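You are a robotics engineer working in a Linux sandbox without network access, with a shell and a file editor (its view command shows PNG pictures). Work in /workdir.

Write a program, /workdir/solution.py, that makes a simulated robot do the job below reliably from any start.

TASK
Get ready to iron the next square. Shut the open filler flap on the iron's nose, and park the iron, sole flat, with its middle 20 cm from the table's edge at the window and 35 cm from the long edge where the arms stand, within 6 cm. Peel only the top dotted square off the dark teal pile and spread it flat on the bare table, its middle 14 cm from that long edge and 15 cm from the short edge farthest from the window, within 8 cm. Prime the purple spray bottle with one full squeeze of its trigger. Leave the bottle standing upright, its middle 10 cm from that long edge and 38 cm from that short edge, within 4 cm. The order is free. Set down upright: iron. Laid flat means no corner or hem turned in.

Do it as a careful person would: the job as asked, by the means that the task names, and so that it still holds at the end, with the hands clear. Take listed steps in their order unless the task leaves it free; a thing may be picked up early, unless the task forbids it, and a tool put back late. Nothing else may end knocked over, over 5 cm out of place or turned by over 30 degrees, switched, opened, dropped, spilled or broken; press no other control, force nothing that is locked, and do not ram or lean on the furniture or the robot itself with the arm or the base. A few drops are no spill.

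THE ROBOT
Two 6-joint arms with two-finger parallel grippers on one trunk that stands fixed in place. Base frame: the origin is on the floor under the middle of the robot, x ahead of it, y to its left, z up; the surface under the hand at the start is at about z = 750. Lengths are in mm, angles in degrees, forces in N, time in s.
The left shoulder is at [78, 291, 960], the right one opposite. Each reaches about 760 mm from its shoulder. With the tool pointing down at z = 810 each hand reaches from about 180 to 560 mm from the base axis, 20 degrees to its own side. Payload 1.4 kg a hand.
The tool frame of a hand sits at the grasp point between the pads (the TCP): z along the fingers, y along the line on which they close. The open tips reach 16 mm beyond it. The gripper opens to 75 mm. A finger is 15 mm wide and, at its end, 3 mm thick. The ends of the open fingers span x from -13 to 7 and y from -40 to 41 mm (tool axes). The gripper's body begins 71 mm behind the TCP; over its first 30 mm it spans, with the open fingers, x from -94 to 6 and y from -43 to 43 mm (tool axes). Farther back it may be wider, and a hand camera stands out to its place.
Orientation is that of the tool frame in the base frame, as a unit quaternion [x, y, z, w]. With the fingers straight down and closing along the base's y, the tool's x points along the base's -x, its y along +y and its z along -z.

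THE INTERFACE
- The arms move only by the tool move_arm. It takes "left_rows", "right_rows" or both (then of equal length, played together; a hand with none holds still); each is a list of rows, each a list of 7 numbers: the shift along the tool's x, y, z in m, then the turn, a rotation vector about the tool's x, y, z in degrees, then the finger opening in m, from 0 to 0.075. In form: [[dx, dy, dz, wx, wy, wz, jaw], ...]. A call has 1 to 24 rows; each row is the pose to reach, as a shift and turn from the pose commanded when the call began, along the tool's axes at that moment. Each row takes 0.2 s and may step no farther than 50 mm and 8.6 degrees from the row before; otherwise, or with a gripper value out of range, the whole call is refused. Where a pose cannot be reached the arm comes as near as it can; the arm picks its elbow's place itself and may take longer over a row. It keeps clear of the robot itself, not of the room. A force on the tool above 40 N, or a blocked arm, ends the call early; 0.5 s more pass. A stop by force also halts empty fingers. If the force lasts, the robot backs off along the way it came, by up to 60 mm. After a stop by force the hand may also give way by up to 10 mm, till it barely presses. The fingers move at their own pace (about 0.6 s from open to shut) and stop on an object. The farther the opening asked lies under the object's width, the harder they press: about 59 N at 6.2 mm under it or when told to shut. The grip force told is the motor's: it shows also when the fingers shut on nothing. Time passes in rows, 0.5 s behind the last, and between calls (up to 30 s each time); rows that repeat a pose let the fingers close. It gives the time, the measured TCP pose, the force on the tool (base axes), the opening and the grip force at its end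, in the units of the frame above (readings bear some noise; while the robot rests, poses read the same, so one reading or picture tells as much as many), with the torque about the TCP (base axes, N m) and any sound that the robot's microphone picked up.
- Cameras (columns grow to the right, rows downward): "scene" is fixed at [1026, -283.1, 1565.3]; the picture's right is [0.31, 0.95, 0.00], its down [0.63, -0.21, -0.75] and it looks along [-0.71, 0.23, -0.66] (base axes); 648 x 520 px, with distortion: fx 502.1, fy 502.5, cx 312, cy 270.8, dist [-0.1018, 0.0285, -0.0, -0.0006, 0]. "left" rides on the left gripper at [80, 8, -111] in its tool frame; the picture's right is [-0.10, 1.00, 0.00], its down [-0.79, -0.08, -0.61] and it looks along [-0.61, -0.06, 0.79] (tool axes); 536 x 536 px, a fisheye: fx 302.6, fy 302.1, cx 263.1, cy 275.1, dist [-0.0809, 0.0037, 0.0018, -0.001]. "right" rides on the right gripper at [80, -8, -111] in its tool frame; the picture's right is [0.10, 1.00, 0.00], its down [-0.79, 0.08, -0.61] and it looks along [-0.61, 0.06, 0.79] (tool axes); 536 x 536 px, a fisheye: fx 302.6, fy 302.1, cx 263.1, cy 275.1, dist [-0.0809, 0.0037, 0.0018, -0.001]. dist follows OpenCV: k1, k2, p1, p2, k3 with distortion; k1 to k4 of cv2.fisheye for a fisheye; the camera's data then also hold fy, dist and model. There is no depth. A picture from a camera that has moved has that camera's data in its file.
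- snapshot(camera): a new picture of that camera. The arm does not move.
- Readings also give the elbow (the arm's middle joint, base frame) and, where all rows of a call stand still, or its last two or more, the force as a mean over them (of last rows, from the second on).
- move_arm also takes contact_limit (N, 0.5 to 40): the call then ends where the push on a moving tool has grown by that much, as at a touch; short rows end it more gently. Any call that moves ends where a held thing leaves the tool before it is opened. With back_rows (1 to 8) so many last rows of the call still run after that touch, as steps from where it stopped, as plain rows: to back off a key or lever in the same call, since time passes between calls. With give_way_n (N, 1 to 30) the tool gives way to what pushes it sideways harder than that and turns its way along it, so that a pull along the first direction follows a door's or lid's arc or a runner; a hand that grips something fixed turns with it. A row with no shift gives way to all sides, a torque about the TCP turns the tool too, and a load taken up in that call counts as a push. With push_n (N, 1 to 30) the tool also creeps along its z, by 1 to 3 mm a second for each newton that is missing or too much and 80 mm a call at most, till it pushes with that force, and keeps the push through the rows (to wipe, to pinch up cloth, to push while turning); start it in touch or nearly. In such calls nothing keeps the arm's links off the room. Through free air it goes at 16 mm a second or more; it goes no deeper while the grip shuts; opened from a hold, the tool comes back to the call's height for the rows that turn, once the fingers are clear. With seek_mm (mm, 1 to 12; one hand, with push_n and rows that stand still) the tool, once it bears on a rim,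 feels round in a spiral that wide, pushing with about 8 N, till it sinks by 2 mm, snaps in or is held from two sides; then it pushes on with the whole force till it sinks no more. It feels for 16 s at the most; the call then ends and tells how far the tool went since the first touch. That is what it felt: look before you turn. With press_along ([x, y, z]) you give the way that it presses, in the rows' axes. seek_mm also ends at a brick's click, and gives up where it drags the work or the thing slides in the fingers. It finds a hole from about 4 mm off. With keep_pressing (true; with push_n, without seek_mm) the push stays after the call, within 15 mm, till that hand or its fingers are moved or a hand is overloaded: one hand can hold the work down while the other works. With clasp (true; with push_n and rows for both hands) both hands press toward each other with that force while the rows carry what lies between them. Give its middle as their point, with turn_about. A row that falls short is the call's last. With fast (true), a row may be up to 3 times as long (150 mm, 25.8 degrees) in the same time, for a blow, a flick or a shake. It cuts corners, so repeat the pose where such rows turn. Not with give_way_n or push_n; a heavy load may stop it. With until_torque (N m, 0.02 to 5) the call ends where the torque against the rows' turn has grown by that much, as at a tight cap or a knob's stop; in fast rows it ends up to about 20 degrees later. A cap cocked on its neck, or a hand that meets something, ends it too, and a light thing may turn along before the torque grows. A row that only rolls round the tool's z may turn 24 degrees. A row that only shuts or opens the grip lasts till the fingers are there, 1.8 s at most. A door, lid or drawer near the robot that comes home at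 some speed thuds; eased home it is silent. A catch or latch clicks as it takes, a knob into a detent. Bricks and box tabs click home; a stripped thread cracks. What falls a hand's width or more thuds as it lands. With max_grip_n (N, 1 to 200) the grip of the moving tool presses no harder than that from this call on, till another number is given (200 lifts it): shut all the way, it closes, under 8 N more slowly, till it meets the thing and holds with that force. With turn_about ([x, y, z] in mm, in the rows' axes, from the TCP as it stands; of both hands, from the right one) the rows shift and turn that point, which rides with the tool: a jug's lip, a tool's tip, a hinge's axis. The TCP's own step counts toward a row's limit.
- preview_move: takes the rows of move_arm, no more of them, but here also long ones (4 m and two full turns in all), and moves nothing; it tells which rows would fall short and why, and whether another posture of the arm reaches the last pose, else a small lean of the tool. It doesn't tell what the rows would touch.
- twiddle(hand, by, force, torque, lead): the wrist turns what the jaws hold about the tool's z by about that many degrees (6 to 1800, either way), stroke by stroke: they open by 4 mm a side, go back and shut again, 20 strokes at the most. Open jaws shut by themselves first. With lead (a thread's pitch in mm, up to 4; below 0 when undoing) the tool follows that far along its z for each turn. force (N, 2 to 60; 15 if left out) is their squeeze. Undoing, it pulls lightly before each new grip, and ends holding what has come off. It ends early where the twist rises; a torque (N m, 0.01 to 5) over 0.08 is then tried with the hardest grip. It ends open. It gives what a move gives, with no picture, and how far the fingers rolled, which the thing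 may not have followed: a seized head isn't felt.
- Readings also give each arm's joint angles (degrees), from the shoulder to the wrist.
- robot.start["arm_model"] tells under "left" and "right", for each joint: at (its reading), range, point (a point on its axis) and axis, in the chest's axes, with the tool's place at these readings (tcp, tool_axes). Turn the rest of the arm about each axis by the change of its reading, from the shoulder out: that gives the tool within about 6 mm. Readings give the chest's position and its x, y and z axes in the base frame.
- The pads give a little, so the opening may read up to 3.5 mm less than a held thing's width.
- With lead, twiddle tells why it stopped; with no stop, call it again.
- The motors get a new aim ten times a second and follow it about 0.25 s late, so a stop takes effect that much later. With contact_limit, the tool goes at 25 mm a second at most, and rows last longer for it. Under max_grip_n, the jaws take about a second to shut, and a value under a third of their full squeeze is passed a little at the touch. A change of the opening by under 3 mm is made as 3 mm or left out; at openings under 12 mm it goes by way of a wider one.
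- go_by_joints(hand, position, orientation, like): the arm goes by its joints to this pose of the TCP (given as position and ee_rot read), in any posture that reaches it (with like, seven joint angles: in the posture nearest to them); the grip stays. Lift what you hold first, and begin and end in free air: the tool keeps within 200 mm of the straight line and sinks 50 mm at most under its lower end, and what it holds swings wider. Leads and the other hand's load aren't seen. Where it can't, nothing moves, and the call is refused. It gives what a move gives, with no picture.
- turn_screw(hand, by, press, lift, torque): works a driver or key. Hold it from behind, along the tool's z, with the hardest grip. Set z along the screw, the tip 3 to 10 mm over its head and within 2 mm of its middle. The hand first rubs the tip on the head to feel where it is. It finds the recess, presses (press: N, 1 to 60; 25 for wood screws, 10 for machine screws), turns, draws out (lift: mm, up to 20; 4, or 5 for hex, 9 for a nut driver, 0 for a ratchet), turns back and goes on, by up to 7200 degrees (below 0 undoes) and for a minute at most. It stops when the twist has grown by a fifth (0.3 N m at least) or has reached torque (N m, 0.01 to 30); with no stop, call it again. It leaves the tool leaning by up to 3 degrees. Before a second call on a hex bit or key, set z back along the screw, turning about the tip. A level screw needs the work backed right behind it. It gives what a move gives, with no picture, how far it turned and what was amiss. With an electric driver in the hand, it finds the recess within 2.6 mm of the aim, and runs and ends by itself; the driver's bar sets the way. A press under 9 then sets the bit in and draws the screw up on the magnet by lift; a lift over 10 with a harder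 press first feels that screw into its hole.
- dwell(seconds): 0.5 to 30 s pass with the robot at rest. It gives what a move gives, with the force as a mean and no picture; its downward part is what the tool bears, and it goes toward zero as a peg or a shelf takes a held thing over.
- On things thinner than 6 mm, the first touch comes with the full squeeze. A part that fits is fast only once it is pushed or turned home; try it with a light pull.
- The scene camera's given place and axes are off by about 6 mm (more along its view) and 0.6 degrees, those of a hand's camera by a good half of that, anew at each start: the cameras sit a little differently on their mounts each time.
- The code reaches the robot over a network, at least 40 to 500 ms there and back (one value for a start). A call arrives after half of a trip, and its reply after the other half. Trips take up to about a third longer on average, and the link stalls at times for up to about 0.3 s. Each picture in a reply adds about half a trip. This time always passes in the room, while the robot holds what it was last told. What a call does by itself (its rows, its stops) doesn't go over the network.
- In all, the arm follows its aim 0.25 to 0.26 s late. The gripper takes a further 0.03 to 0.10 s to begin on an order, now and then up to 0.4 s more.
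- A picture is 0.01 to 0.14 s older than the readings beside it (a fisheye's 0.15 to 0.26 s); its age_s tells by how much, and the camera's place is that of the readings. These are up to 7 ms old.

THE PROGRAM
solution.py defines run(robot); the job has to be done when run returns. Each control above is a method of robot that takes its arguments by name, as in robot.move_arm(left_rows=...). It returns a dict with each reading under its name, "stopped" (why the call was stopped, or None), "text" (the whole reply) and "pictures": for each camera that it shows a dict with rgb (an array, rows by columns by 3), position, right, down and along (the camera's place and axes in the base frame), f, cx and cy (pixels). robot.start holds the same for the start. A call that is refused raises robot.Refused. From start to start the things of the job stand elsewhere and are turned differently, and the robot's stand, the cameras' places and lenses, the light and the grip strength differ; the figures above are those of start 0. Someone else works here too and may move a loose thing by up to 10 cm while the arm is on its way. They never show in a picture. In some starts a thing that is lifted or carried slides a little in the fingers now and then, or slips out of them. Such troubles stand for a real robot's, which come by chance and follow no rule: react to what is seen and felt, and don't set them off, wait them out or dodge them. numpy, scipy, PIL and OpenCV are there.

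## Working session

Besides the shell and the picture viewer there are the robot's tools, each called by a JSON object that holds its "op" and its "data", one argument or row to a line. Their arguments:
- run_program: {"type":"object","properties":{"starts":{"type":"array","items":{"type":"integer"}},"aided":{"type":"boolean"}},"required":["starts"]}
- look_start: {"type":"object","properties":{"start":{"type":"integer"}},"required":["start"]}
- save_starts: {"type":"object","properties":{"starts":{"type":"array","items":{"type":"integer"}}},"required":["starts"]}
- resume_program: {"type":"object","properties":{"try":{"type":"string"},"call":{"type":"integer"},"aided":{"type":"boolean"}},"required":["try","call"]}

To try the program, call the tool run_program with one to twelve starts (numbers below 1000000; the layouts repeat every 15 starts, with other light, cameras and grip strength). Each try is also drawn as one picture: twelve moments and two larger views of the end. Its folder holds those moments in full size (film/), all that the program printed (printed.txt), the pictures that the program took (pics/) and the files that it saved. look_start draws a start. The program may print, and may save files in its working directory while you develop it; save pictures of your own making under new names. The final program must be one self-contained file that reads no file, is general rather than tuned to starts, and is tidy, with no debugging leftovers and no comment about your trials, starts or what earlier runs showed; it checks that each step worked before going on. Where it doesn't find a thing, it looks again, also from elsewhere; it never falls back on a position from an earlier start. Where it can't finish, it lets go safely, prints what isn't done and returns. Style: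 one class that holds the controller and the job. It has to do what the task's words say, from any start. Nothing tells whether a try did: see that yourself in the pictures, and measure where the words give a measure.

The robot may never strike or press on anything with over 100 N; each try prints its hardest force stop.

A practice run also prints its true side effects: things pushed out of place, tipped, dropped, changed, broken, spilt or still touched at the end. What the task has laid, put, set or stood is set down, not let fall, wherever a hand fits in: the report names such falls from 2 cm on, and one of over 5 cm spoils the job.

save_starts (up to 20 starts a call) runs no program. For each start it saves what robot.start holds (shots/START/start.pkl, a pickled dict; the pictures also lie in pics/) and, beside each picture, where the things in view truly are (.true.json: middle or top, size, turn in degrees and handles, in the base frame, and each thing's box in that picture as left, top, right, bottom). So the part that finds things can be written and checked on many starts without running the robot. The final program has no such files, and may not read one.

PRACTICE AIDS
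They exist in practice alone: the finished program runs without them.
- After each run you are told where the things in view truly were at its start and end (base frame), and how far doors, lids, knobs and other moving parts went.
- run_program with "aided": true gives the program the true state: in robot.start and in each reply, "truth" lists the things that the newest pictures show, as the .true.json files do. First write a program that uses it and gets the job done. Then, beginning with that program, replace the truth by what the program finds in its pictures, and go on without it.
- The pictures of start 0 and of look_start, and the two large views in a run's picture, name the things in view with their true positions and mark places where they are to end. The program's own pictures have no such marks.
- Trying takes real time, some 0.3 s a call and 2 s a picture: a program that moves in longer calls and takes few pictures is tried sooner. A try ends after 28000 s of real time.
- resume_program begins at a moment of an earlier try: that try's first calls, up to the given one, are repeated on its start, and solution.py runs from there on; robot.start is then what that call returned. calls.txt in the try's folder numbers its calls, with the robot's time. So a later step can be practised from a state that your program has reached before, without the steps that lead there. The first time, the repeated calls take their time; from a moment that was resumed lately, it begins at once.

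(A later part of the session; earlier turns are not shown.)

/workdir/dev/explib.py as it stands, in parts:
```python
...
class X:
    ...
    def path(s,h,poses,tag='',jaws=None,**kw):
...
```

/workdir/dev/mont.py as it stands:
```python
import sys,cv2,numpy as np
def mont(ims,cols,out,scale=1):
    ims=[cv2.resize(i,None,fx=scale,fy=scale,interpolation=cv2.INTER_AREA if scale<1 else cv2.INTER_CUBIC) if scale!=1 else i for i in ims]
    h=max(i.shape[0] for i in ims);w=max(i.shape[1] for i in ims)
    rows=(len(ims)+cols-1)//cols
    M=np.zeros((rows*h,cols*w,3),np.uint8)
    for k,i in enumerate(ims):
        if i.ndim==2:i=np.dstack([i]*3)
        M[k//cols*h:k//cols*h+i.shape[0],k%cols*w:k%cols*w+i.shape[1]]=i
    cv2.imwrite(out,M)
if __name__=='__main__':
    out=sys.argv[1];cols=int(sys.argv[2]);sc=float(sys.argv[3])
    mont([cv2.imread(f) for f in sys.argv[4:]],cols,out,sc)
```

```bash
cd /workdir
for s in 0 3 13 4 1 9; do echo "== $s $(grep variant runs/008_start$s/notes.txt)"; grep -A60 '>> peel' runs/008_start$s/notes.txt | sed 's/er flap.*top/top/; s/; bottle.*//; s/ miss \[[^]]*\]//' | grep 'pic left\|push_n' | tail -n +3 | cut -c1-110; done; python3 - <<'E'
import glob,cv2,sys
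sys.path.insert(0,'dev')
from mont import mont
ims=[]
for s in (0,3,13,1,9):
    f=sorted(glob.glob(f'runs/008_start{s}/pics/*left.png'))[-9:]
    ims+=[cv2.imread(x)[0:360,70:470] for x in (f[0],f[2],f[4],f[5],f[8])]
mont(ims,5,'out/m1.png',0.85)
E
```

```text
== 0 variant {}
#35 t57 l n7 [433.9 216.4 769.9  -0.3  -0.4] F [-3.  1.  6.] w 29.8 0 {'push_n': 3} 
#36 t60 l n7 [434.7 216.3 769.4  -0.3  -0.3] F [-3.  1.  7.] w 1.6 59 {'push_n': 3} 
#38 pic left top [505, 167, 759] z783.0 open0.94
#42 pic left top [352, 344, 756] z785.0 open0.91
#46 pic left top [303, 405, 752] z765.0 open0.95
#47 t74 l n5 [224.8 461.6 768.9   0.2   0.2] F [ 1. -1.  4.] w 1.6 60 {'push_n': 2} 
#48 t76 l n6 [221.1 481.9 769.    0.1  -0.2] F [-1. -3.  5.] w 49.6 0 {'push_n': 2} 
#49 pic left top [295, 425, 751] z762.0 open1.0
#52 pic left top [295, 425, 751] z762.0 open1.0
#54 pic left top [295, 425, 751] z762.0 open1.0
#59 t90 l n5 [190.8 443.4 774.   -0.3   0.1] F [-0.  1.  3.] w 10.2 0 {'push_n': 2} 
#60 t92 l n6 [189.  470.1 769.3   0.   -0.5] F [ 0. -4.  7.] w 70.1 0 {'push_n': 2} 
#61 pic left top [291, 443, 751] z761.0 open1.0
#64 pic left top [291, 443, 751] z761.0 open1.0
#66 pic left top [291, 443, 751] z761.0 open1.0
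== 3 variant {'inset': (22, 65)}
#38 t69 l n7 [507.6 265.4 770.5  -0.1   0.2] F [-2. -1.  4.] w 30.2 0 {'push_n': 3} 
#39 t72 l n7 [507.6 265.1 769.7  -0.1   0.2] F [-6.  1.  6.] w 1.7 55 {'push_n': 3} 
#41 pic left top [600, 218, 758] z779.0 open0.93
#45 pic left top [434, 399, 758] z792.0 open0.88
#50 pic left top [387, 458, 753] z770.0 open0.92
#51 t92 l n5 [286.8 515.  768.6   0.2   0.1] F [-1. -1.  6.] w 1.7 54 {'push_n': 2} 
#52 t94 l n6 [284.7 535.7 769.    0.2  -0.2] F [-2. -4.  4.] w 50.2 0 {'push_n': 2} 
#53 pic left top [383, 479, 751] z761.0 open0.99
#56 pic left top [383, 479, 751] z758.0 open1.0
#58 pic left top [383, 479, 751] z758.0 open1.0
#62 t110 l n5 [279.9 505.1 771.2  -0.1   0.3] F [1. 0. 2.] w 10.4 0 {'push_n': 2} 
#63 t112 l n6 [278.1 532.5 769.2   0.4  -0.1] F [-2. -4.  4.] w 70.2 0 {'push_n': 2} 
#64 pic left top [377, 506, 751] z763.0 open1.0
#67 pic left top [377, 506, 751] z758.0 open1.0
#69 pic left top [377, 506, 751] z758.0 open1.0
== 13 variant {'inset': (22, 65), 'lift': 42}
#39 t61 l n7 [455.7 256.1 770.6  -0.1  -0.1] F [-2. -1.  6.] w 29.8 0 {'push_n': 3} 
#40 t64 l n7 [456.2 256.6 769.9  -0.2  -0.1] F [-5.  0.  6.] w 1.6 57 {'push_n': 3} 
#42 pic left top [552, 217, 759] z780.0 open0.94
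#47 pic left top [387, 397, 761] z803.0 open0.85
#51 pic left top [343, 451, 753] z771.0 open0.93
#52 t81 l n5 [242.7 503.2 768.4  -0.4   0. ] F [-1. -2.  4.] w 1.6 58 {'push_n': 2} 
#53 t83 l n6 [242.  526.  768.6   0.1  -0.2] F [-2. -3.  4.] w 49.6 0 {'push_n': 2} 
#54 pic left top [337, 473, 751] z760.0 open0.99
#57 pic left top [337, 473, 751] z760.0 open1.0
#59 pic left top [337, 473, 751] z760.0 open1.0
#64 t96 l n5 [234.  501.  771.7  -0.1   0. ] F [-1.  0.  2.] w 9.2 0 {'push_n': 2} 
#65 t98 l n6 [231.9 527.2 768.7   0.2  -0.3] F [-1. -3.  5.] w 70.0 0 {'push_n': 2} 
#66 pic left top [332, 488, 751] z763.0 open1.0
#69 pic left top [331, 489, 751] z757.0 open1.0
#71 pic left top [331, 489, 751] z757.0 open1.0
== 4 variant {'inset': (22, 80)}
#39 t56 l n7 [455.7 191.1 769.1  -0.2   0.6] F [-2.  0.  5.] w 29.6 0 {'push_n': 3} 
#40 t62 l n7 [456.1 192.2 768.6   0.1   0.3] F [-1.  1.  8.] w 1.0 2 {'push_n': 3} 
#42 pic left top [563, 158, 755] z761.0 open1.0
#48 pic left top [563, 158, 755] z761.0 open1.0
#53 pic left top [563, 158, 755] z761.0 open1.0
#54 t79 l n5 [240.2 440.1 766.8   0.1  -0.1] F [ 1. -1.  4.] w 0.7 0 {'push_n': 2} 
#55 t81 l n6 [237.2 458.2 769.4   0.4  -0.4] F [-3. -3.  3.] w 49.7 0 {'push_n': 2} 
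#56 pic left top [563, 158, 755] z761.0 open1.0
#59 pic left top [563, 158, 755] z761.0 open1.0
#61 pic left top [563, 158, 755] z761.0 open1.0
#65 t93 l n5 [455.2 170.6 769.4   0.1   0.1] F [-2.  1.  4.] w 10.5 0 {'push_n': 2} 
#66 t95 l n6 [456.8 189.1 769.7   0.3   0.3] F [ 4. -4.  6.] w 69.9 0 {'push_n': 2} 
#67 pic left top [559, 178, 755] z765.0 open1.0
#70 pic left top [556, 182, 755] z761.0 open1.0
#72 pic left top [556, 182, 755] z761.0 open1.0
== 1 variant {'inset': (30, 58), 'heading': -20, 'jaw': 26, 'lift': 18}
#40 t57 l n7 [515.9 312.8 770.4 -19.9  -0. ] F [-1.  0.  3.] w 25.9 0 {'push_n': 3} 
#41 t64 l n7 [516.7 312.5 769.6 -20.    0.2] F [ 4. -0.  6.] w 2.0 12 {'push_n': 3} 
#43 pic left top [604, 265, 757] z776.0 open0.97
#46 pic left top [437, 436, 755] z783.0 open0.94
#51 pic left top [387, 495, 752] z766.0 open0.97
#52 t79 l n5 [300.4 560.5 768.5 -20.    0.4] F [-1. -2.  4.] w 2.0 12 {'push_n': 2} 
#53 t80 l n6 [305.4 582.5 768.5 -20.   -0.2] F [-3. -4.  4.] w 50.0 0 {'push_n': 2} 
#54 pic left top [390, 515, 751] z762.0 open0.99
#57 pic left top [389, 515, 751] z758.0 open1.0
#59 pic left top [389, 515, 751] z758.0 open1.0
#64 t93 l n5 [288.1 549.8 770.1  -0.1   0.3] F [-0.  0.  2.] w 9.7 0 {'push_n': 2} 
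#65 t95 l n6 [287.3 575.8 769.    0.1   0.1] F [-2. -4.  4.] w 69.8 0 {'push_n': 2} 
#66 pic left top [385, 521, 751] z758.0 open1.0
#69 pic left top [385, 522, 751] z756.0 open1.0
#71 pic left top [385, 522, 751] z756.0 open1.0
== 9 variant {'jaw': 48, 'push': 10}
#38 t53 l n7 [481.7 313.9 770.1  -0.2   0.5] F [-1. -0.  9.] w 48.3 0 {'push_n': 10} 
#39 t60 l n7 [485.2 316.7 768.9  -0.    0.8] F [-1.  1. 14.] w 2.4 15 {'push_n': 10} 
#41 pic left top [552, 271, 757] z776.0 open0.91
#46 pic left top [392, 440, 757] z789.0 open0.91
#50 pic left top [344, 500, 754] z771.0 open0.92
#51 t75 l n5 [271.1 563.4 771.8  -0.3   0.2] F [-2. -2.  6.] w 2.4 15 {'push_n': 2} 
#52 t77 l n6 [268.6 586.5 772.1  -0.3  -0.2] F [-2. -4.  6.] w 50.0 0 {'push_n': 2} 
#53 pic left top [335, 523, 752] z767.0 open0.99
#56 pic left top [333, 523, 752] z765.0 open0.99
#58 pic left top [333, 523, 752] z765.0 open0.99
#63 t88 l n5 [235.8 543.7 771.2  -0.1   0.1] F [-1.  1.  2.] w 10.2 0 {'push_n': 2} 
#64 t90 l n6 [235.1 570.9 772.    0.2  -0.3] F [-2. -4.  2.] w 69.7 0 {'push_n': 2} 
#65 pic left top [327, 549, 752] z761.0 open1.0
#68 pic left top [328, 549, 752] z761.0 open1.0
#70 pic left top [328, 549, 752] z761.0 open1.0
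```

View /workdir/out/m1.png

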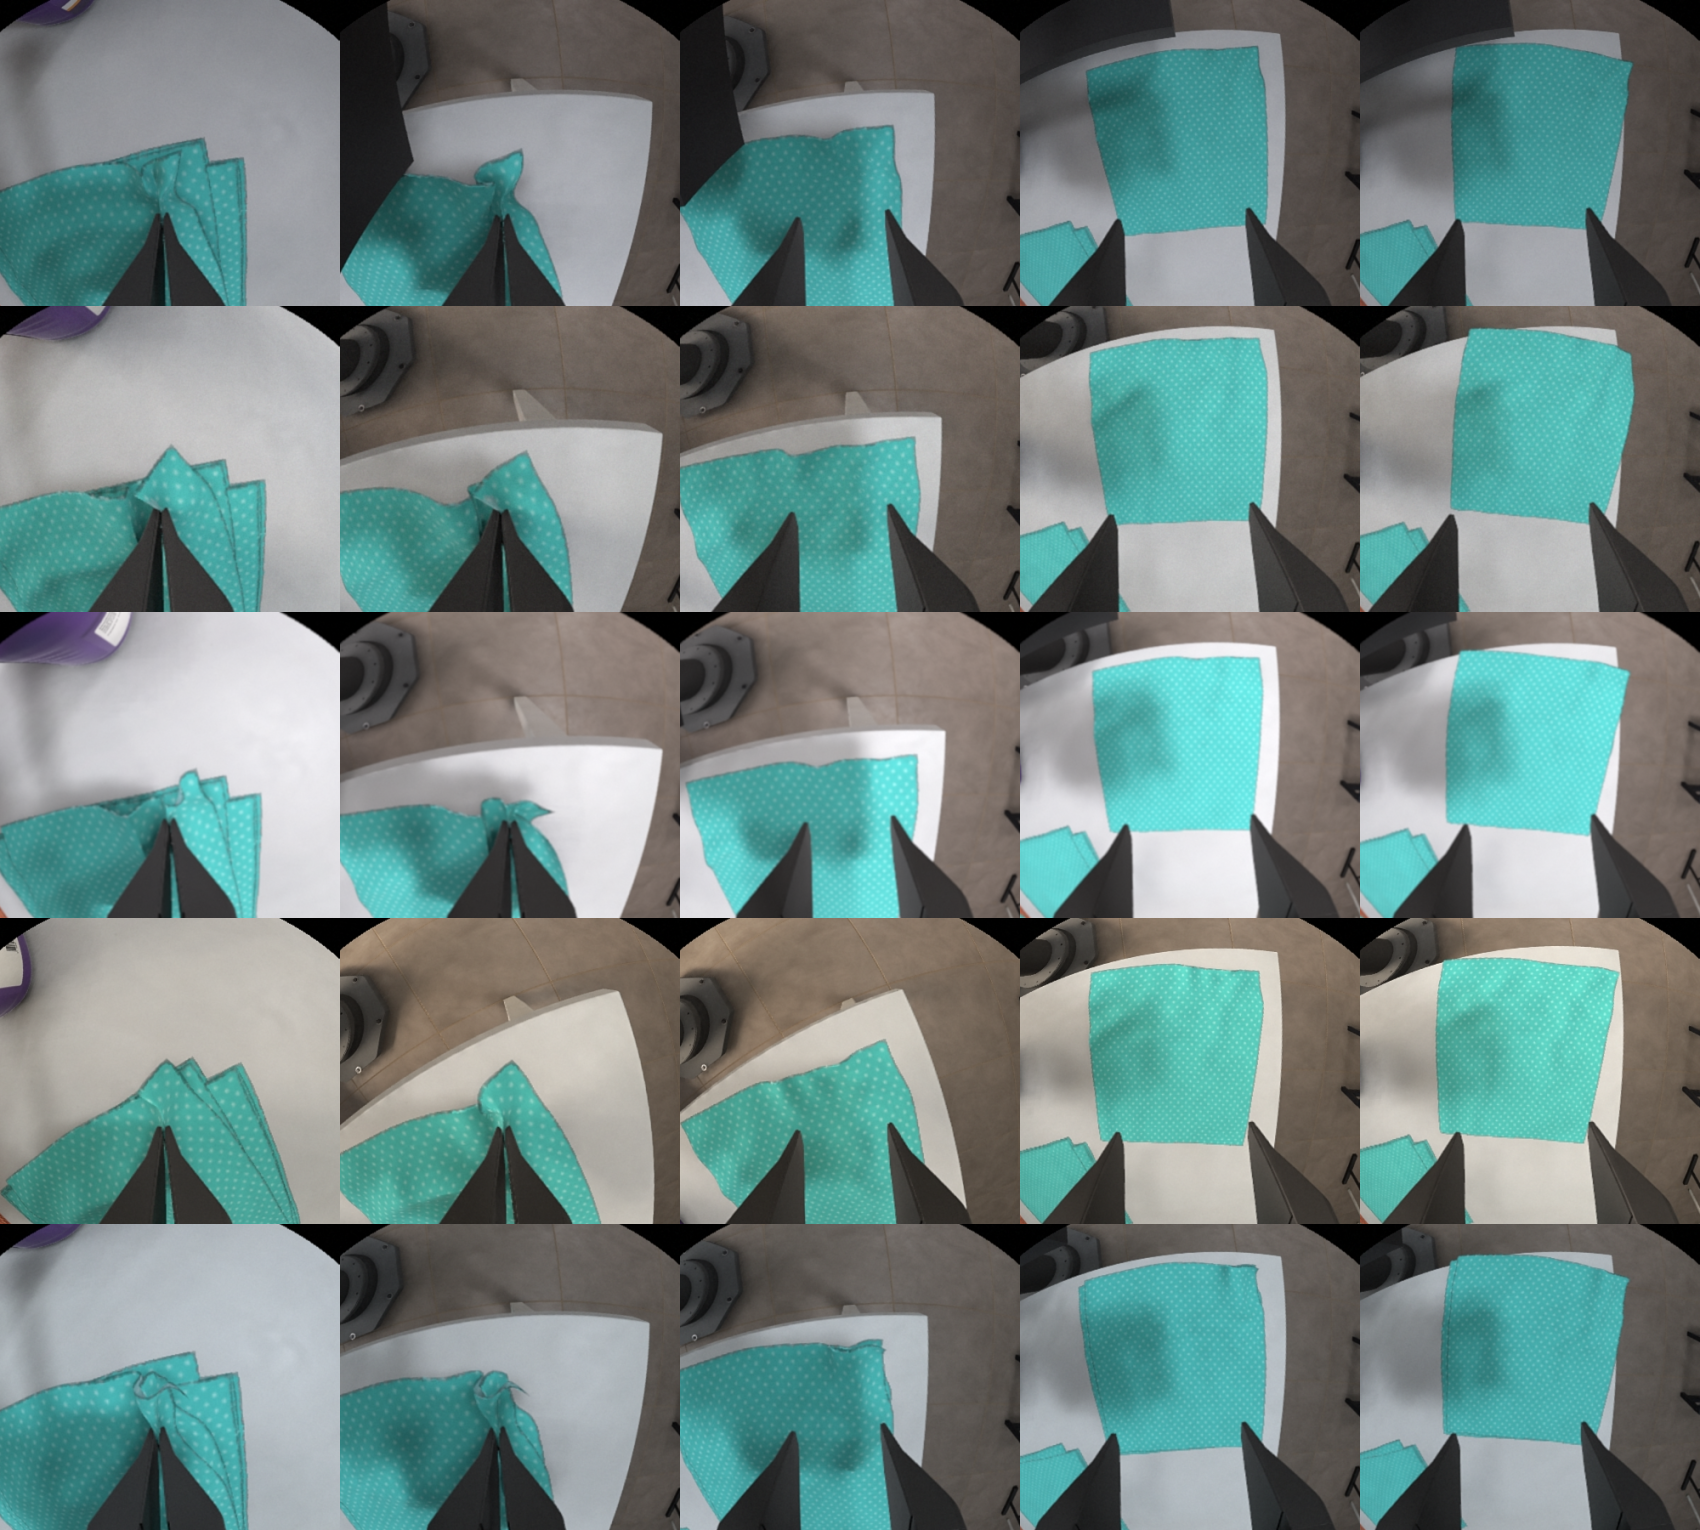

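```bash
cd /workdir; ls; wc -l src/*.py dev/*.py; cat dev/build.sh
```

```text
__pycache__
dev
out
pics
runs
shots
solution.py
src
start0
  430 src/a_head.py
  168 src/b_robot.py
  182 src/c_see.py
  192 src/d_job.py
   40 dev/cam.py
   21 dev/e1.py
   20 dev/e2.py
   12 dev/e3.py
   36 dev/e4.py
   74 dev/explib.py
   13 dev/mont.py
   52 dev/offline.py
   16 dev/reach.py
   16 dev/rect.py
  148 dev/reg.py
   47 dev/spy.py
    2 dev/sq.py
   10 dev/summ.py
   12 dev/t1.py
    6 dev/t10.py
    7 dev/t11.py
   16 dev/t2.py
   17 dev/t3.py
   21 dev/t4.py
   27 dev/t5.py
   14 dev/t6.py
   14 dev/t7.py
   11 dev/t8.py
   33 dev/t9.py
    6 dev/x1.py
   54 dev/x2.py
 1717 total
#!/bin/bash
# dev/build.sh [dev extras]: src/*.py + extras -> solution.py
cd /workdir; cat src/*.py "$@" > solution.py; python3 -m py_compile solution.py
```

```bash
cd /workdir; cat src/a_head.py
```

```text
"""Gets the table ready for ironing: shuts and parks the iron, moves and primes the
spray bottle, and spreads out the top dotted square.

Lengths are in mm and angles in degrees; only the six-number pose errors (a turn, then
a shift) hold radians. A hand's pose is [x, y, z, heading, pitch]: at pitch 0 the fingers
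point down, at 90 along the heading. A thing's pose is [x, y, z, heading] of its foot.

The arms' readings are some degrees off. Pictures are therefore lined up with each other
on the table's plane, which gives a colour map of the table and the errors of the joints
and camera mounts. Things are found by fitting their shapes to the lined-up pictures.
"""
from types import SimpleNamespace

import cv2
import numpy as np
from scipy.linalg import block_diag
from scipy.optimize import minimize
from scipy.spatial.transform import Rotation

HANDS = ("left", "right")
JOINTS = [0, 1, 3, 4, 5, 6]             # the readings that belong to real joints
OPEN = 75.0
FINGER_TIP = np.array([3.0, 0.0, 16.0])    # the shut fingers' end, in the tool's axes
FINGER_APEX = np.array([5.0, 39.5, 15.3])  # the open fingers' point as a hand camera sees it

TABLE_Z = 750.0
TABLE_LENGTH = 1250.0
CLOTH_Z = 753.0

# Goals: from the long edge at the arms, and from the short edge far from the window.
IRON_GOAL = (350.0, TABLE_LENGTH - 200.0)
BOTTLE_GOAL = (100.0, 380.0)
SQUARE_GOAL = (140.0, 150.0)

# Where the hands look at the table from; each waits at its first place.
LOOKOUTS = dict(left=np.array([[330, 420, 1040, 0, 15], [330, 200, 1040, 0, 15]], float),
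                right=np.array([[330, -480, 1020, 0, 10], [330, -150, 1030, 10, 15]], float))

# Spread of an arm's errors: its joints, its base and its camera's mount.
ARM_SPREAD = np.r_[np.radians([0.8, 0.8, 0.8, 2.2, 2.2, 2.2]),
                   np.radians([0.15] * 3), [2.0] * 3, np.radians([0.25] * 3), [3.0] * 3]
SCENE_SPREAD = np.r_[np.radians([0.5] * 3), [6.0] * 3]
VIEW_SPREAD = np.r_[np.radians([0.15] * 3), [1.0] * 3]

CELL = 3.0
GRID = np.stack(np.meshgrid(np.arange(90, 960, CELL), np.arange(-800, 780, CELL), [CLOTH_Z],
                            indexing="ij"), -1)[:, :, 0].astype(np.float32)


# ---------------------------------------------------------------- geometry

def spin(vector):
    """The matrix of a rotation vector in radians."""
    return cv2.Rodrigues(np.asarray(vector, float))[0]


def spin_vector(matrix):
    return Rotation.from_matrix(matrix).as_rotvec()


def about_z(degrees):
    return spin([0, 0, np.radians(degrees)])


def wrap(degrees, period=360):
    return (degrees + period / 2) % period - period / 2


def bearing(vector):
    return np.degrees(np.arctan2(vector[1], vector[0]))


def tool_axes(pose):
    return about_z(pose[3]) @ spin([0, -np.radians(pose[4]), 0]) @ np.diag([-1.0, 1.0, -1.0])


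def placed(pose, points):
    """Points given as (ahead, left, up) of a thing, in the base frame."""
    return np.asarray(points, float) @ about_z(pose[3]).T + pose[:3]


def raised(pose, by):
    return np.asarray(pose, float) + [0, 0, by, 0, 0]


def drawn_back(pose, by):
    """A hand's pose, moved back along its fingers."""
    return pose - np.r_[by * tool_axes(pose)[:, 2], 0, 0]


def tip_at(point, heading, pitch):
    """The hand's pose that puts the end of the shut fingers at a point."""
    pose = np.r_[point, heading, pitch]
    return pose - np.r_[tool_axes(pose) @ FINGER_TIP, 0, 0]


def unit(vector):
    return vector / np.linalg.norm(vector)


def apart(one, other):
    return np.linalg.norm(one[:2] - other[:2])


def turn_terms(axes, lever):
    """How turns about three axes (columns) turn and shift a point at this lever."""
    return np.r_[axes, np.cross(axes.T, lever).T]


# ---------------------------------------------------------------- shapes of the things

def mirrored(*points):
    """A convex part from its (ahead, half width, up) points."""
    return np.array([(f, side * w, h) for f, w, h in points for side in (-1, 1)], float)


def rings(*sections, ahead=0.0, left=0.0):
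    """A convex part from its elliptic (half length, half width, up) sections."""
    turn = np.radians(np.arange(0, 360, 22.5))
    return np.concatenate([np.c_[ahead + a * np.cos(turn), left + b * np.sin(turn), np.full(16, h)]
                           for a, b, h in sections])


def iron_sections(*sections):
    """A convex part from (length scale, width scale, up) copies of the sole's outline."""
    sole = [(-129, 44), (-105, 50), (-70, 54), (-40, 55), (0, 52), (40, 44), (80, 29), (110, 13),
            (129, 2)]
    return mirrored(*[((f + 129) * a - 129, w * b, h) for a, b, h in sections for f, w in sole])


# Each shape is a list of convex parts with the colour that they show.
IRON = [
    (iron_sections((1, 1, 3), (1, 1, 17)), "rim"),
    (iron_sections((0.99, 0.97, 19), (0.97, 0.88, 42), (0.93, 0.68, 55)), "iron"),
    (mirrored((10, 28, 50), (70, 22, 50), (110, 5, 50), (10, 14, 105), (45, 11, 102)), "iron"),
    (mirrored((-129, 42, 40), (-100, 42, 40), (-122, 24, 112), (-108, 24, 114)), "iron"),
    (mirrored((-108, 14, 96), (-108, 14, 110), (-70, 8, 117), (-20, 8, 114), (30, 12, 104),
              (30, 14, 88), (-30, 14, 94)), "iron"),
    (rings((23, 23, 57), (23, 23, 65), ahead=-43), "rim"),
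]
IRON_MARKS = [
    (rings((3.5, 3.5, 117), ahead=-77), "mark"),
    (mirrored((-5, 6, 110), (11, 6, 110), (-5, 6, 118), (11, 6, 118)) + [0, 8.5, 0], "mark"),
]
HANDLE = np.array([-30.0, 0.0, 98.0])
FLAP_PIVOT = np.array([46.0, 0.0, 104.0])
FLAP_SHUT_SLOPE = -39.0
FLAP_LENGTH = 64.0

BOTTLE = [
    (rings((38, 23, 0), (40, 24, 8), (40, 24, 48)), "label"),
    (rings((40, 24, 48), (40, 24, 72), (38.5, 24, 86), (28, 20, 102), (14.5, 13.5, 130)), "purple"),
    (rings((14.5, 13.5, 130), (11, 11, 140), (11, 11, 163)), "purple"),
    (rings((14.5, 14.5, 163), (14.5, 14.5, 180)), "orange"),
    (rings((9, 9, 180), (9, 9, 192)), "orange"),
    (mirrored((-37, 12, 192), (-15, 12, 191), (45, 12, 204), (45, 11, 224), (-22, 11, 221),
              (-31, 11, 216)), "head"),
    (mirrored((-40, 11, 181), (-33, 11, 180), (-20, 12, 192), (-37, 12, 200)), "head"),
    (mirrored((45, 7, 208), (57, 7, 208), (45, 7, 221), (57, 7, 221)), "orange"),
    (mirrored((33, 5.5, 199), (38, 5.5, 201), (46, 5.5, 175), (41, 5.5, 175)), "orange"),
    (mirrored((46, 5.5, 175), (41, 5.5, 175), (43, 5.5, 157), (40, 5.5, 157)), "orange"),
]
BOTTLE_MIDDLE = np.array([8.0, 0.0, 0.0])
BOTTLE_HEAD = np.array([0.0, 0.0, 206.0])
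TRIGGER_GAP = np.array([16.5, 0.0, 157.0])   # midway between the trigger and the collar's back


def flap_point(angle, along, above=0.0):
    """A point of the iron's flap when it stands open by this angle."""
    slope = np.radians(FLAP_SHUT_SLOPE + angle)
    return FLAP_PIVOT + [along * np.cos(slope) - above * np.sin(slope), 0,
                         along * np.sin(slope) + above * np.cos(slope)]


def flap_shape(angle):
    return [(np.array([flap_point(angle, along) + [0, side * half, 0] for side in (-1, 1)
                       for along, half in ((2, 11), (15, 14), (35, 13), (FLAP_LENGTH, 6))]), "iron")]


# ---------------------------------------------------------------- pictures

def blur(image, sigma):
    return cv2.GaussianBlur(image, (0, 0), sigma)


def masked_blur(image, mask, sigma):
    return blur(image * mask[..., None], sigma) / (blur(mask, sigma)[..., None] + 1e-4)


def grown(mask, size):
    return cv2.dilate(mask.astype(np.uint8), np.ones((size, size), np.uint8)) > 0


def opened(mask, size):
    disc = cv2.getStructuringElement(cv2.MORPH_ELLIPSE, (size, size))
    return cv2.morphologyEx(mask.astype(np.uint8), cv2.MORPH_OPEN, disc) > 0


def patches(mask, least):
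    """The connected parts of a mask on the grid that have at least this area, biggest first."""
    _, labels, stats, _ = cv2.connectedComponentsWithStats(mask.astype(np.uint8))
    areas = stats[1:, cv2.CC_STAT_AREA] * CELL ** 2
    return [labels == k + 1 for k in np.argsort(-areas) if areas[k] >= least]


def blanket_in(colours):
    """The cells of the red blanket and of all that lies on it."""
    parts = patches(opened(colours[..., 0] > 0.4, 7), 6000)
    return filled(np.any(parts, 0)) if parts else np.ones(GRID.shape[:2], bool)


def filled(mask):
    mask = mask.astype(np.uint8)
    return cv2.fillConvexPoly(mask, cv2.convexHull(cv2.findNonZero(mask)), 1) > 0


def box_round(cells):
    """The corners of the smallest rectangle round some cells of the table's grid."""
    return cv2.boxPoints(cv2.minAreaRect(np.ascontiguousarray(GRID[cells][:, :2])))


def ramp(value, low, high):
    """-1 at low, +1 at high and level beyond them."""
    return np.clip(2 * (value - low) / (high - low) - 1, -1, 1)


def set_error(view, error):
    """Puts a camera where it is if its reading is off by this turn and shift."""
    turn = spin(error[:3])
    view.error = error
    view.axes = turn @ view.read_axes
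    view.place = view.pivot + error[3:] + turn @ (view.read_place - view.pivot)


def project(view, points):
    """The pixels (column, row) of points in the base frame."""
    local = (points - view.place) @ view.axes
    x, y, z, k = local[..., 0], local[..., 1], local[..., 2], view.dist
    if view.fisheye:
        radius = np.hypot(x, y) + 1e-9
        angle = np.arctan2(radius, z)
        a2 = np.minimum(angle, 1.35) ** 2
        scale = angle * (1 + a2 * (k[0] + a2 * (k[1] + a2 * (k[2] + a2 * k[3])))) / radius
        x, y = x * scale, y * scale
    else:
        x, y = x / np.maximum(z, 1.0), y / np.maximum(z, 1.0)
        r2 = np.minimum(x * x + y * y, 2.0)
        scale = 1 + r2 * (k[0] + r2 * (k[1] + r2 * k[4]))
        x, y = (x * scale + 2 * k[2] * x * y + k[3] * (r2 + 2 * x * x),
                y * scale + 2 * k[3] * x * y + k[2] * (r2 + 2 * y * y))
    return (np.stack([x, y], -1) * view.focal + view.centre).astype(np.float32)


def seen_at(view, image, points):
    """What an image of this view shows at a grid of points; zero outside of it."""
    return cv2.remap(image, project(view, points), None, cv2.INTER_LINEAR)


def hull_mask(view, points):
    mask = np.zeros(view.rgb.shape[:2], np.uint8)
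    pixels = np.clip(project(view, points), -3000, 3000).astype(np.int32)
    return cv2.fillConvexPoly(mask, cv2.convexHull(pixels), 1) > 0


def table_white(view):
    """The colour of the bare table: the bright, nearly grey part of the plane."""
    colours = seen_at(view, view.rgb, GRID[50:200:2, 200:440:2]).reshape(-1, 3) + 1.0
    level = colours.mean(1)
    grey = np.abs(np.log(colours / level[:, None])).max(1) < 0.3
    pick = grey & (level > 0.6 * np.percentile(level, 95))
    return np.median(colours[pick if pick.sum() > 30 else level > np.median(level) - 1], 0)


def read_colours(view, white, covered):
    """Adds the white-balanced colours, and how well each pixel fits each kind of part."""
    image = (view.rgb / white).astype(np.float32)
    level = image.mean(2)
    red, green, blue = np.moveaxis(image / (level[..., None] + 0.05), 2, 0)
    view.level, view.peak = level, image.max(2)
    view.chroma = blur(np.dstack([red - green, 0.58 * (red + green - 2 * blue)]), 0.8)
    a, b = np.moveaxis(view.chroma, 2, 0)
    vivid = np.hypot(a, b)
    view.clear = ~covered & ((blur(level, 1) > 0.5) | ((vivid > 0.22) & (level > 0.12)))
    grey = ramp(vivid, 0.3, 0.12)
    purple = np.minimum(ramp(-b, 0.1, 0.36), ramp(a, -0.1, 0.1))
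    orange = np.minimum(ramp(b, 0.5, 0.95), ramp(b - a, -0.1, 0.3))
    kinds = dict(white=grey, rim=np.minimum(-grey, 0), mark=-12 * grey, head=np.minimum(grey, 0),
                 purple=purple, label=np.maximum(purple, np.minimum(grey, 0) - 0.1), orange=2 * orange)
    view.fits = {kind: (fit * view.clear).astype(np.float32) for kind, fit in kinds.items()}
    view.teal = (ramp(-a, 0.15, 0.5) * view.clear).astype(np.float32)
    pale_pile = opened((a < -0.15) & (a > -0.45), 9)
    standing = grown(opened(purple > 0.5, 3), 9) | grown(pale_pile, 9)
    view.flat = ~grown(~view.clear | (level < 0.2) | standing, 5)
    view.flat[[0, -1]] = view.flat[:, [0, -1]] = False


def from_above(view):
    """A view's colours on the table's grid, and how much each cell can be trusted."""
    pixels = project(view, GRID)
    ray = GRID - view.place
    coarse = (ray * ray).sum(-1) / (view.focal[0] * -ray[..., 2])
    flat = cv2.remap(view.flat.astype(np.uint8), pixels, None, cv2.INTER_NEAREST)
    weight = flat * (coarse < 9) / (1 + (coarse / 4) ** 2)
    return cv2.remap(view.chroma, pixels, None, cv2.INTER_LINEAR), weight.astype(np.float32)


def merged(layers):
    weight = sum(w for _, w in layers)
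    return sum(c * w[..., None] for c, w in layers) / (weight[..., None] + 1e-6), weight


def search_turn(view, reference):
    """Tries all likely turns of a hand camera and keeps the one that fits the map best."""
    known = (reference[1] > 0).astype(np.float32)
    wanted = masked_blur(reference[0], known, 2.5)
    colours, weight = from_above(view)
    seen = (weight > 0).astype(np.float32)
    edges = np.abs(np.gradient(masked_blur(colours, seen, 6), axis=(0, 1))).sum((0, 3))
    worth = np.cumsum(weight * (edges + 0.002) * ~grown(known == 0, 9), dtype=float)
    cells = np.searchsorted(worth, np.linspace(0, worth[-1], 1200))
    colours = masked_blur(colours, seen, 2.5).reshape(-1, 2)[cells]
    rays = (GRID.reshape(-1, 3)[cells] - view.place) @ view.axes @ view.read_axes.T
    steps = np.arange(-7.5, 7.6, 1.5)
    turns = np.stack(np.meshgrid(steps, steps, steps), -1).reshape(-1, 3)
    matrices = Rotation.from_rotvec(turns, degrees=True).as_matrix()
    places = (view.pivot + matrices @ (view.read_place - view.pivot))[:, None]
    rays = np.einsum("kij,nj->kni", matrices, rays)
    hits = places + rays * (CLOTH_Z - places[..., 2:]) / np.minimum(rays[..., 2:], -1)
    where = np.ascontiguousarray(((hits - GRID[0, 0]) / CELL)[..., 1::-1], np.float32)
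    miss = np.linalg.norm(cv2.remap(wanted, where, None, cv2.INTER_LINEAR) - colours, axis=-1)
    miss = np.where(cv2.remap(known, where, None, cv2.INTER_NEAREST) > 0, np.minimum(miss, 0.5), 0.25)
    best = np.argmin(miss.mean(1) + 0.0003 * (turns ** 2).sum(1))
    set_error(view, np.r_[np.radians(turns[best]), 0, 0, 0])


def line_up(views, expected, spread, reference=None, scales=(3, 3, 2, 2, 1.2, 1.2, 1.2)):
    """Adjusts the views' errors till their colour edges on the table agree, with each other
    and with a reference map. Returns the covariance that is left of the errors' spread."""
    firmness = np.linalg.inv(spread)
    for scale in scales:
        layers = [from_above(view) for view in views] + ([reference] if reference else [])
        mean, total = merged(layers)
        gx, gy = np.gradient(masked_blur(mean, (total > 0).astype(np.float32), scale), CELL, axis=(0, 1))
        steep, floor = (gx * gx + gy * gy).sum(-1), (0.1 / (scale * CELL)) ** 2
        pick = (steep > 0.3 * floor) & (sum(w > 0 for _, w in layers) > 1)
        pick[1::2] = pick[:, 1::2] = False
        points, norm = GRID[pick], 1 / np.sqrt(steep[pick] + floor)[:, None]
        gx, gy = gx[pick] * norm, gy[pick] * norm
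        misses, weights, slopes = [], [], []
        for colours, weight in layers:
            seen = (weight > 0).astype(np.float32)
            miss = masked_blur(colours - mean, seen, scale) - masked_blur(colours - mean, seen, 5 * scale)
            misses.append(miss[pick] * norm)
            outlier = 1 + (misses[-1] ** 2).sum(1) / (0.5 * scale * CELL) ** 2
            weights.append((weight * (blur(seen, scale) > 0.9))[pick] / (12 * scale * outlier ** 2))
        for view in views:
            ray = points - view.place
            shift = np.stack([gx, gy, -(gx * ray[:, :1] + gy * ray[:, 1:2]) / ray[:, 2:]], -1)
            slopes.append(-0.8 * np.concatenate([np.cross((points - view.pivot)[:, None], shift), shift], -1))
        total = sum(weights) + 1e-9
        common = sum(m * w[:, None] for m, w in zip(misses, weights)) / total[:, None]
        weighted = [s * w[:, None, None] for s, w in zip(slopes, weights)]
        shared = (np.concatenate(weighted, -1) / np.sqrt(total)[:, None, None]).reshape(-1, len(expected))
        errors = np.concatenate([view.error for view in views])
        matrix, pull = firmness - shared.T @ shared, firmness @ (errors - expected)
        for k, rows in enumerate(weighted):
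            own, rows = slice(6 * k, 6 * k + 6), rows.reshape(-1, 6)
            matrix[own, own] += rows.T @ slopes[k].reshape(-1, 6)
            pull[own] += rows.T @ (misses[k] - common).ravel()
        left = np.linalg.inv(matrix)
        for view, error in zip(views, (errors - left @ pull).reshape(-1, 6)):
            set_error(view, error)
    return left


def finger_apex(image, guess):
    """The pixel of a dark finger's point near a guess, or None."""
    column, row = np.round(guess).astype(int) - 25
    patch = cv2.resize(image[row:row + 60, column:column + 50], None, fx=4, fy=4)
    dark, light = np.percentile(patch[-40:], 20), np.median(patch[:60])
    _, labels = cv2.connectedComponents((patch < (dark + light) / 2).astype(np.uint8))
    if dark > 0.75 * light or not labels[-1].any():
        return None
    rows, columns = np.nonzero(labels == np.bincount(labels[-1][labels[-1] > 0]).argmax())
    apex = np.array([columns[rows < rows.min() + 6].mean(), rows.min() - 0.5])
    return (apex - 1.5) / 4 + [column, row] if rows.min() > 0 else None


def shape_fit(views, shape, pose):
    """How well a shape at this pose covers pixels of its parts' colours: the sum of the fits,
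    and the number of clear pixels that it covers."""
    world = placed(pose, np.concatenate([points for points, _ in shape]))
    ends = np.cumsum([len(points) for points, _ in shape])[:-1]
    kinds = sorted({kind for _, kind in shape})
    score = area = 0.0
    for view in views:
        pixels = np.clip(project(view, world), -2000, 2000)
        low = np.maximum(pixels.min(0).astype(int), 0)
        high = np.minimum(pixels.max(0).astype(int) + 2, view.rgb.shape[1::-1])
        if (high <= low).any():
            continue
        window = np.s_[low[1]:high[1], low[0]:high[0]]
        parts = np.split(np.round(16 * (pixels - low)).astype(np.int32), ends)
        labels = np.zeros((high - low)[::-1], np.uint8)
        distance = np.minimum.reduceat(np.linalg.norm(world - view.place, axis=1), np.r_[0, ends])
        distance -= [100 * (kind == "mark") for _, kind in shape]
        for k in np.argsort(-distance):
            cv2.fillConvexPoly(labels, cv2.convexHull(parts[k]), kinds.index(shape[k][1]) + 1, shift=4)
        score += sum(view.fits[kind][window][labels == k + 1].sum() for k, kind in enumerate(kinds))
        area += view.clear[window][labels > 0].sum()
    return float(score), area


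def fit_pose(views, shape, pose, step=5.0, rounds=120):
    """The best place and heading of a shape near a guess, and the fit there."""
    def moved(change):
        return np.r_[pose[:2] + change[:2], pose[2], wrap(pose[3] + change[2])]
    best = minimize(lambda change: -shape_fit(views, shape, moved(change))[0], np.zeros(3),
                    method="Nelder-Mead", options=dict(
                        initial_simplex=np.r_[np.zeros((1, 3)), step * np.eye(3)] - step / 4,
                        xatol=0.15, fatol=np.inf, maxfev=rounds))
    return moved(best.x), -best.fun


def best_pose(views, shape, guesses):
    """The pose that fits best, near any of the guesses."""
    fits = [fit_pose(views, shape, guess, 12, 60) for guess in guesses if guess is not None]
    return fit_pose(views, shape, max(fits, key=lambda fit: fit[1])[0], 8)[0]
```

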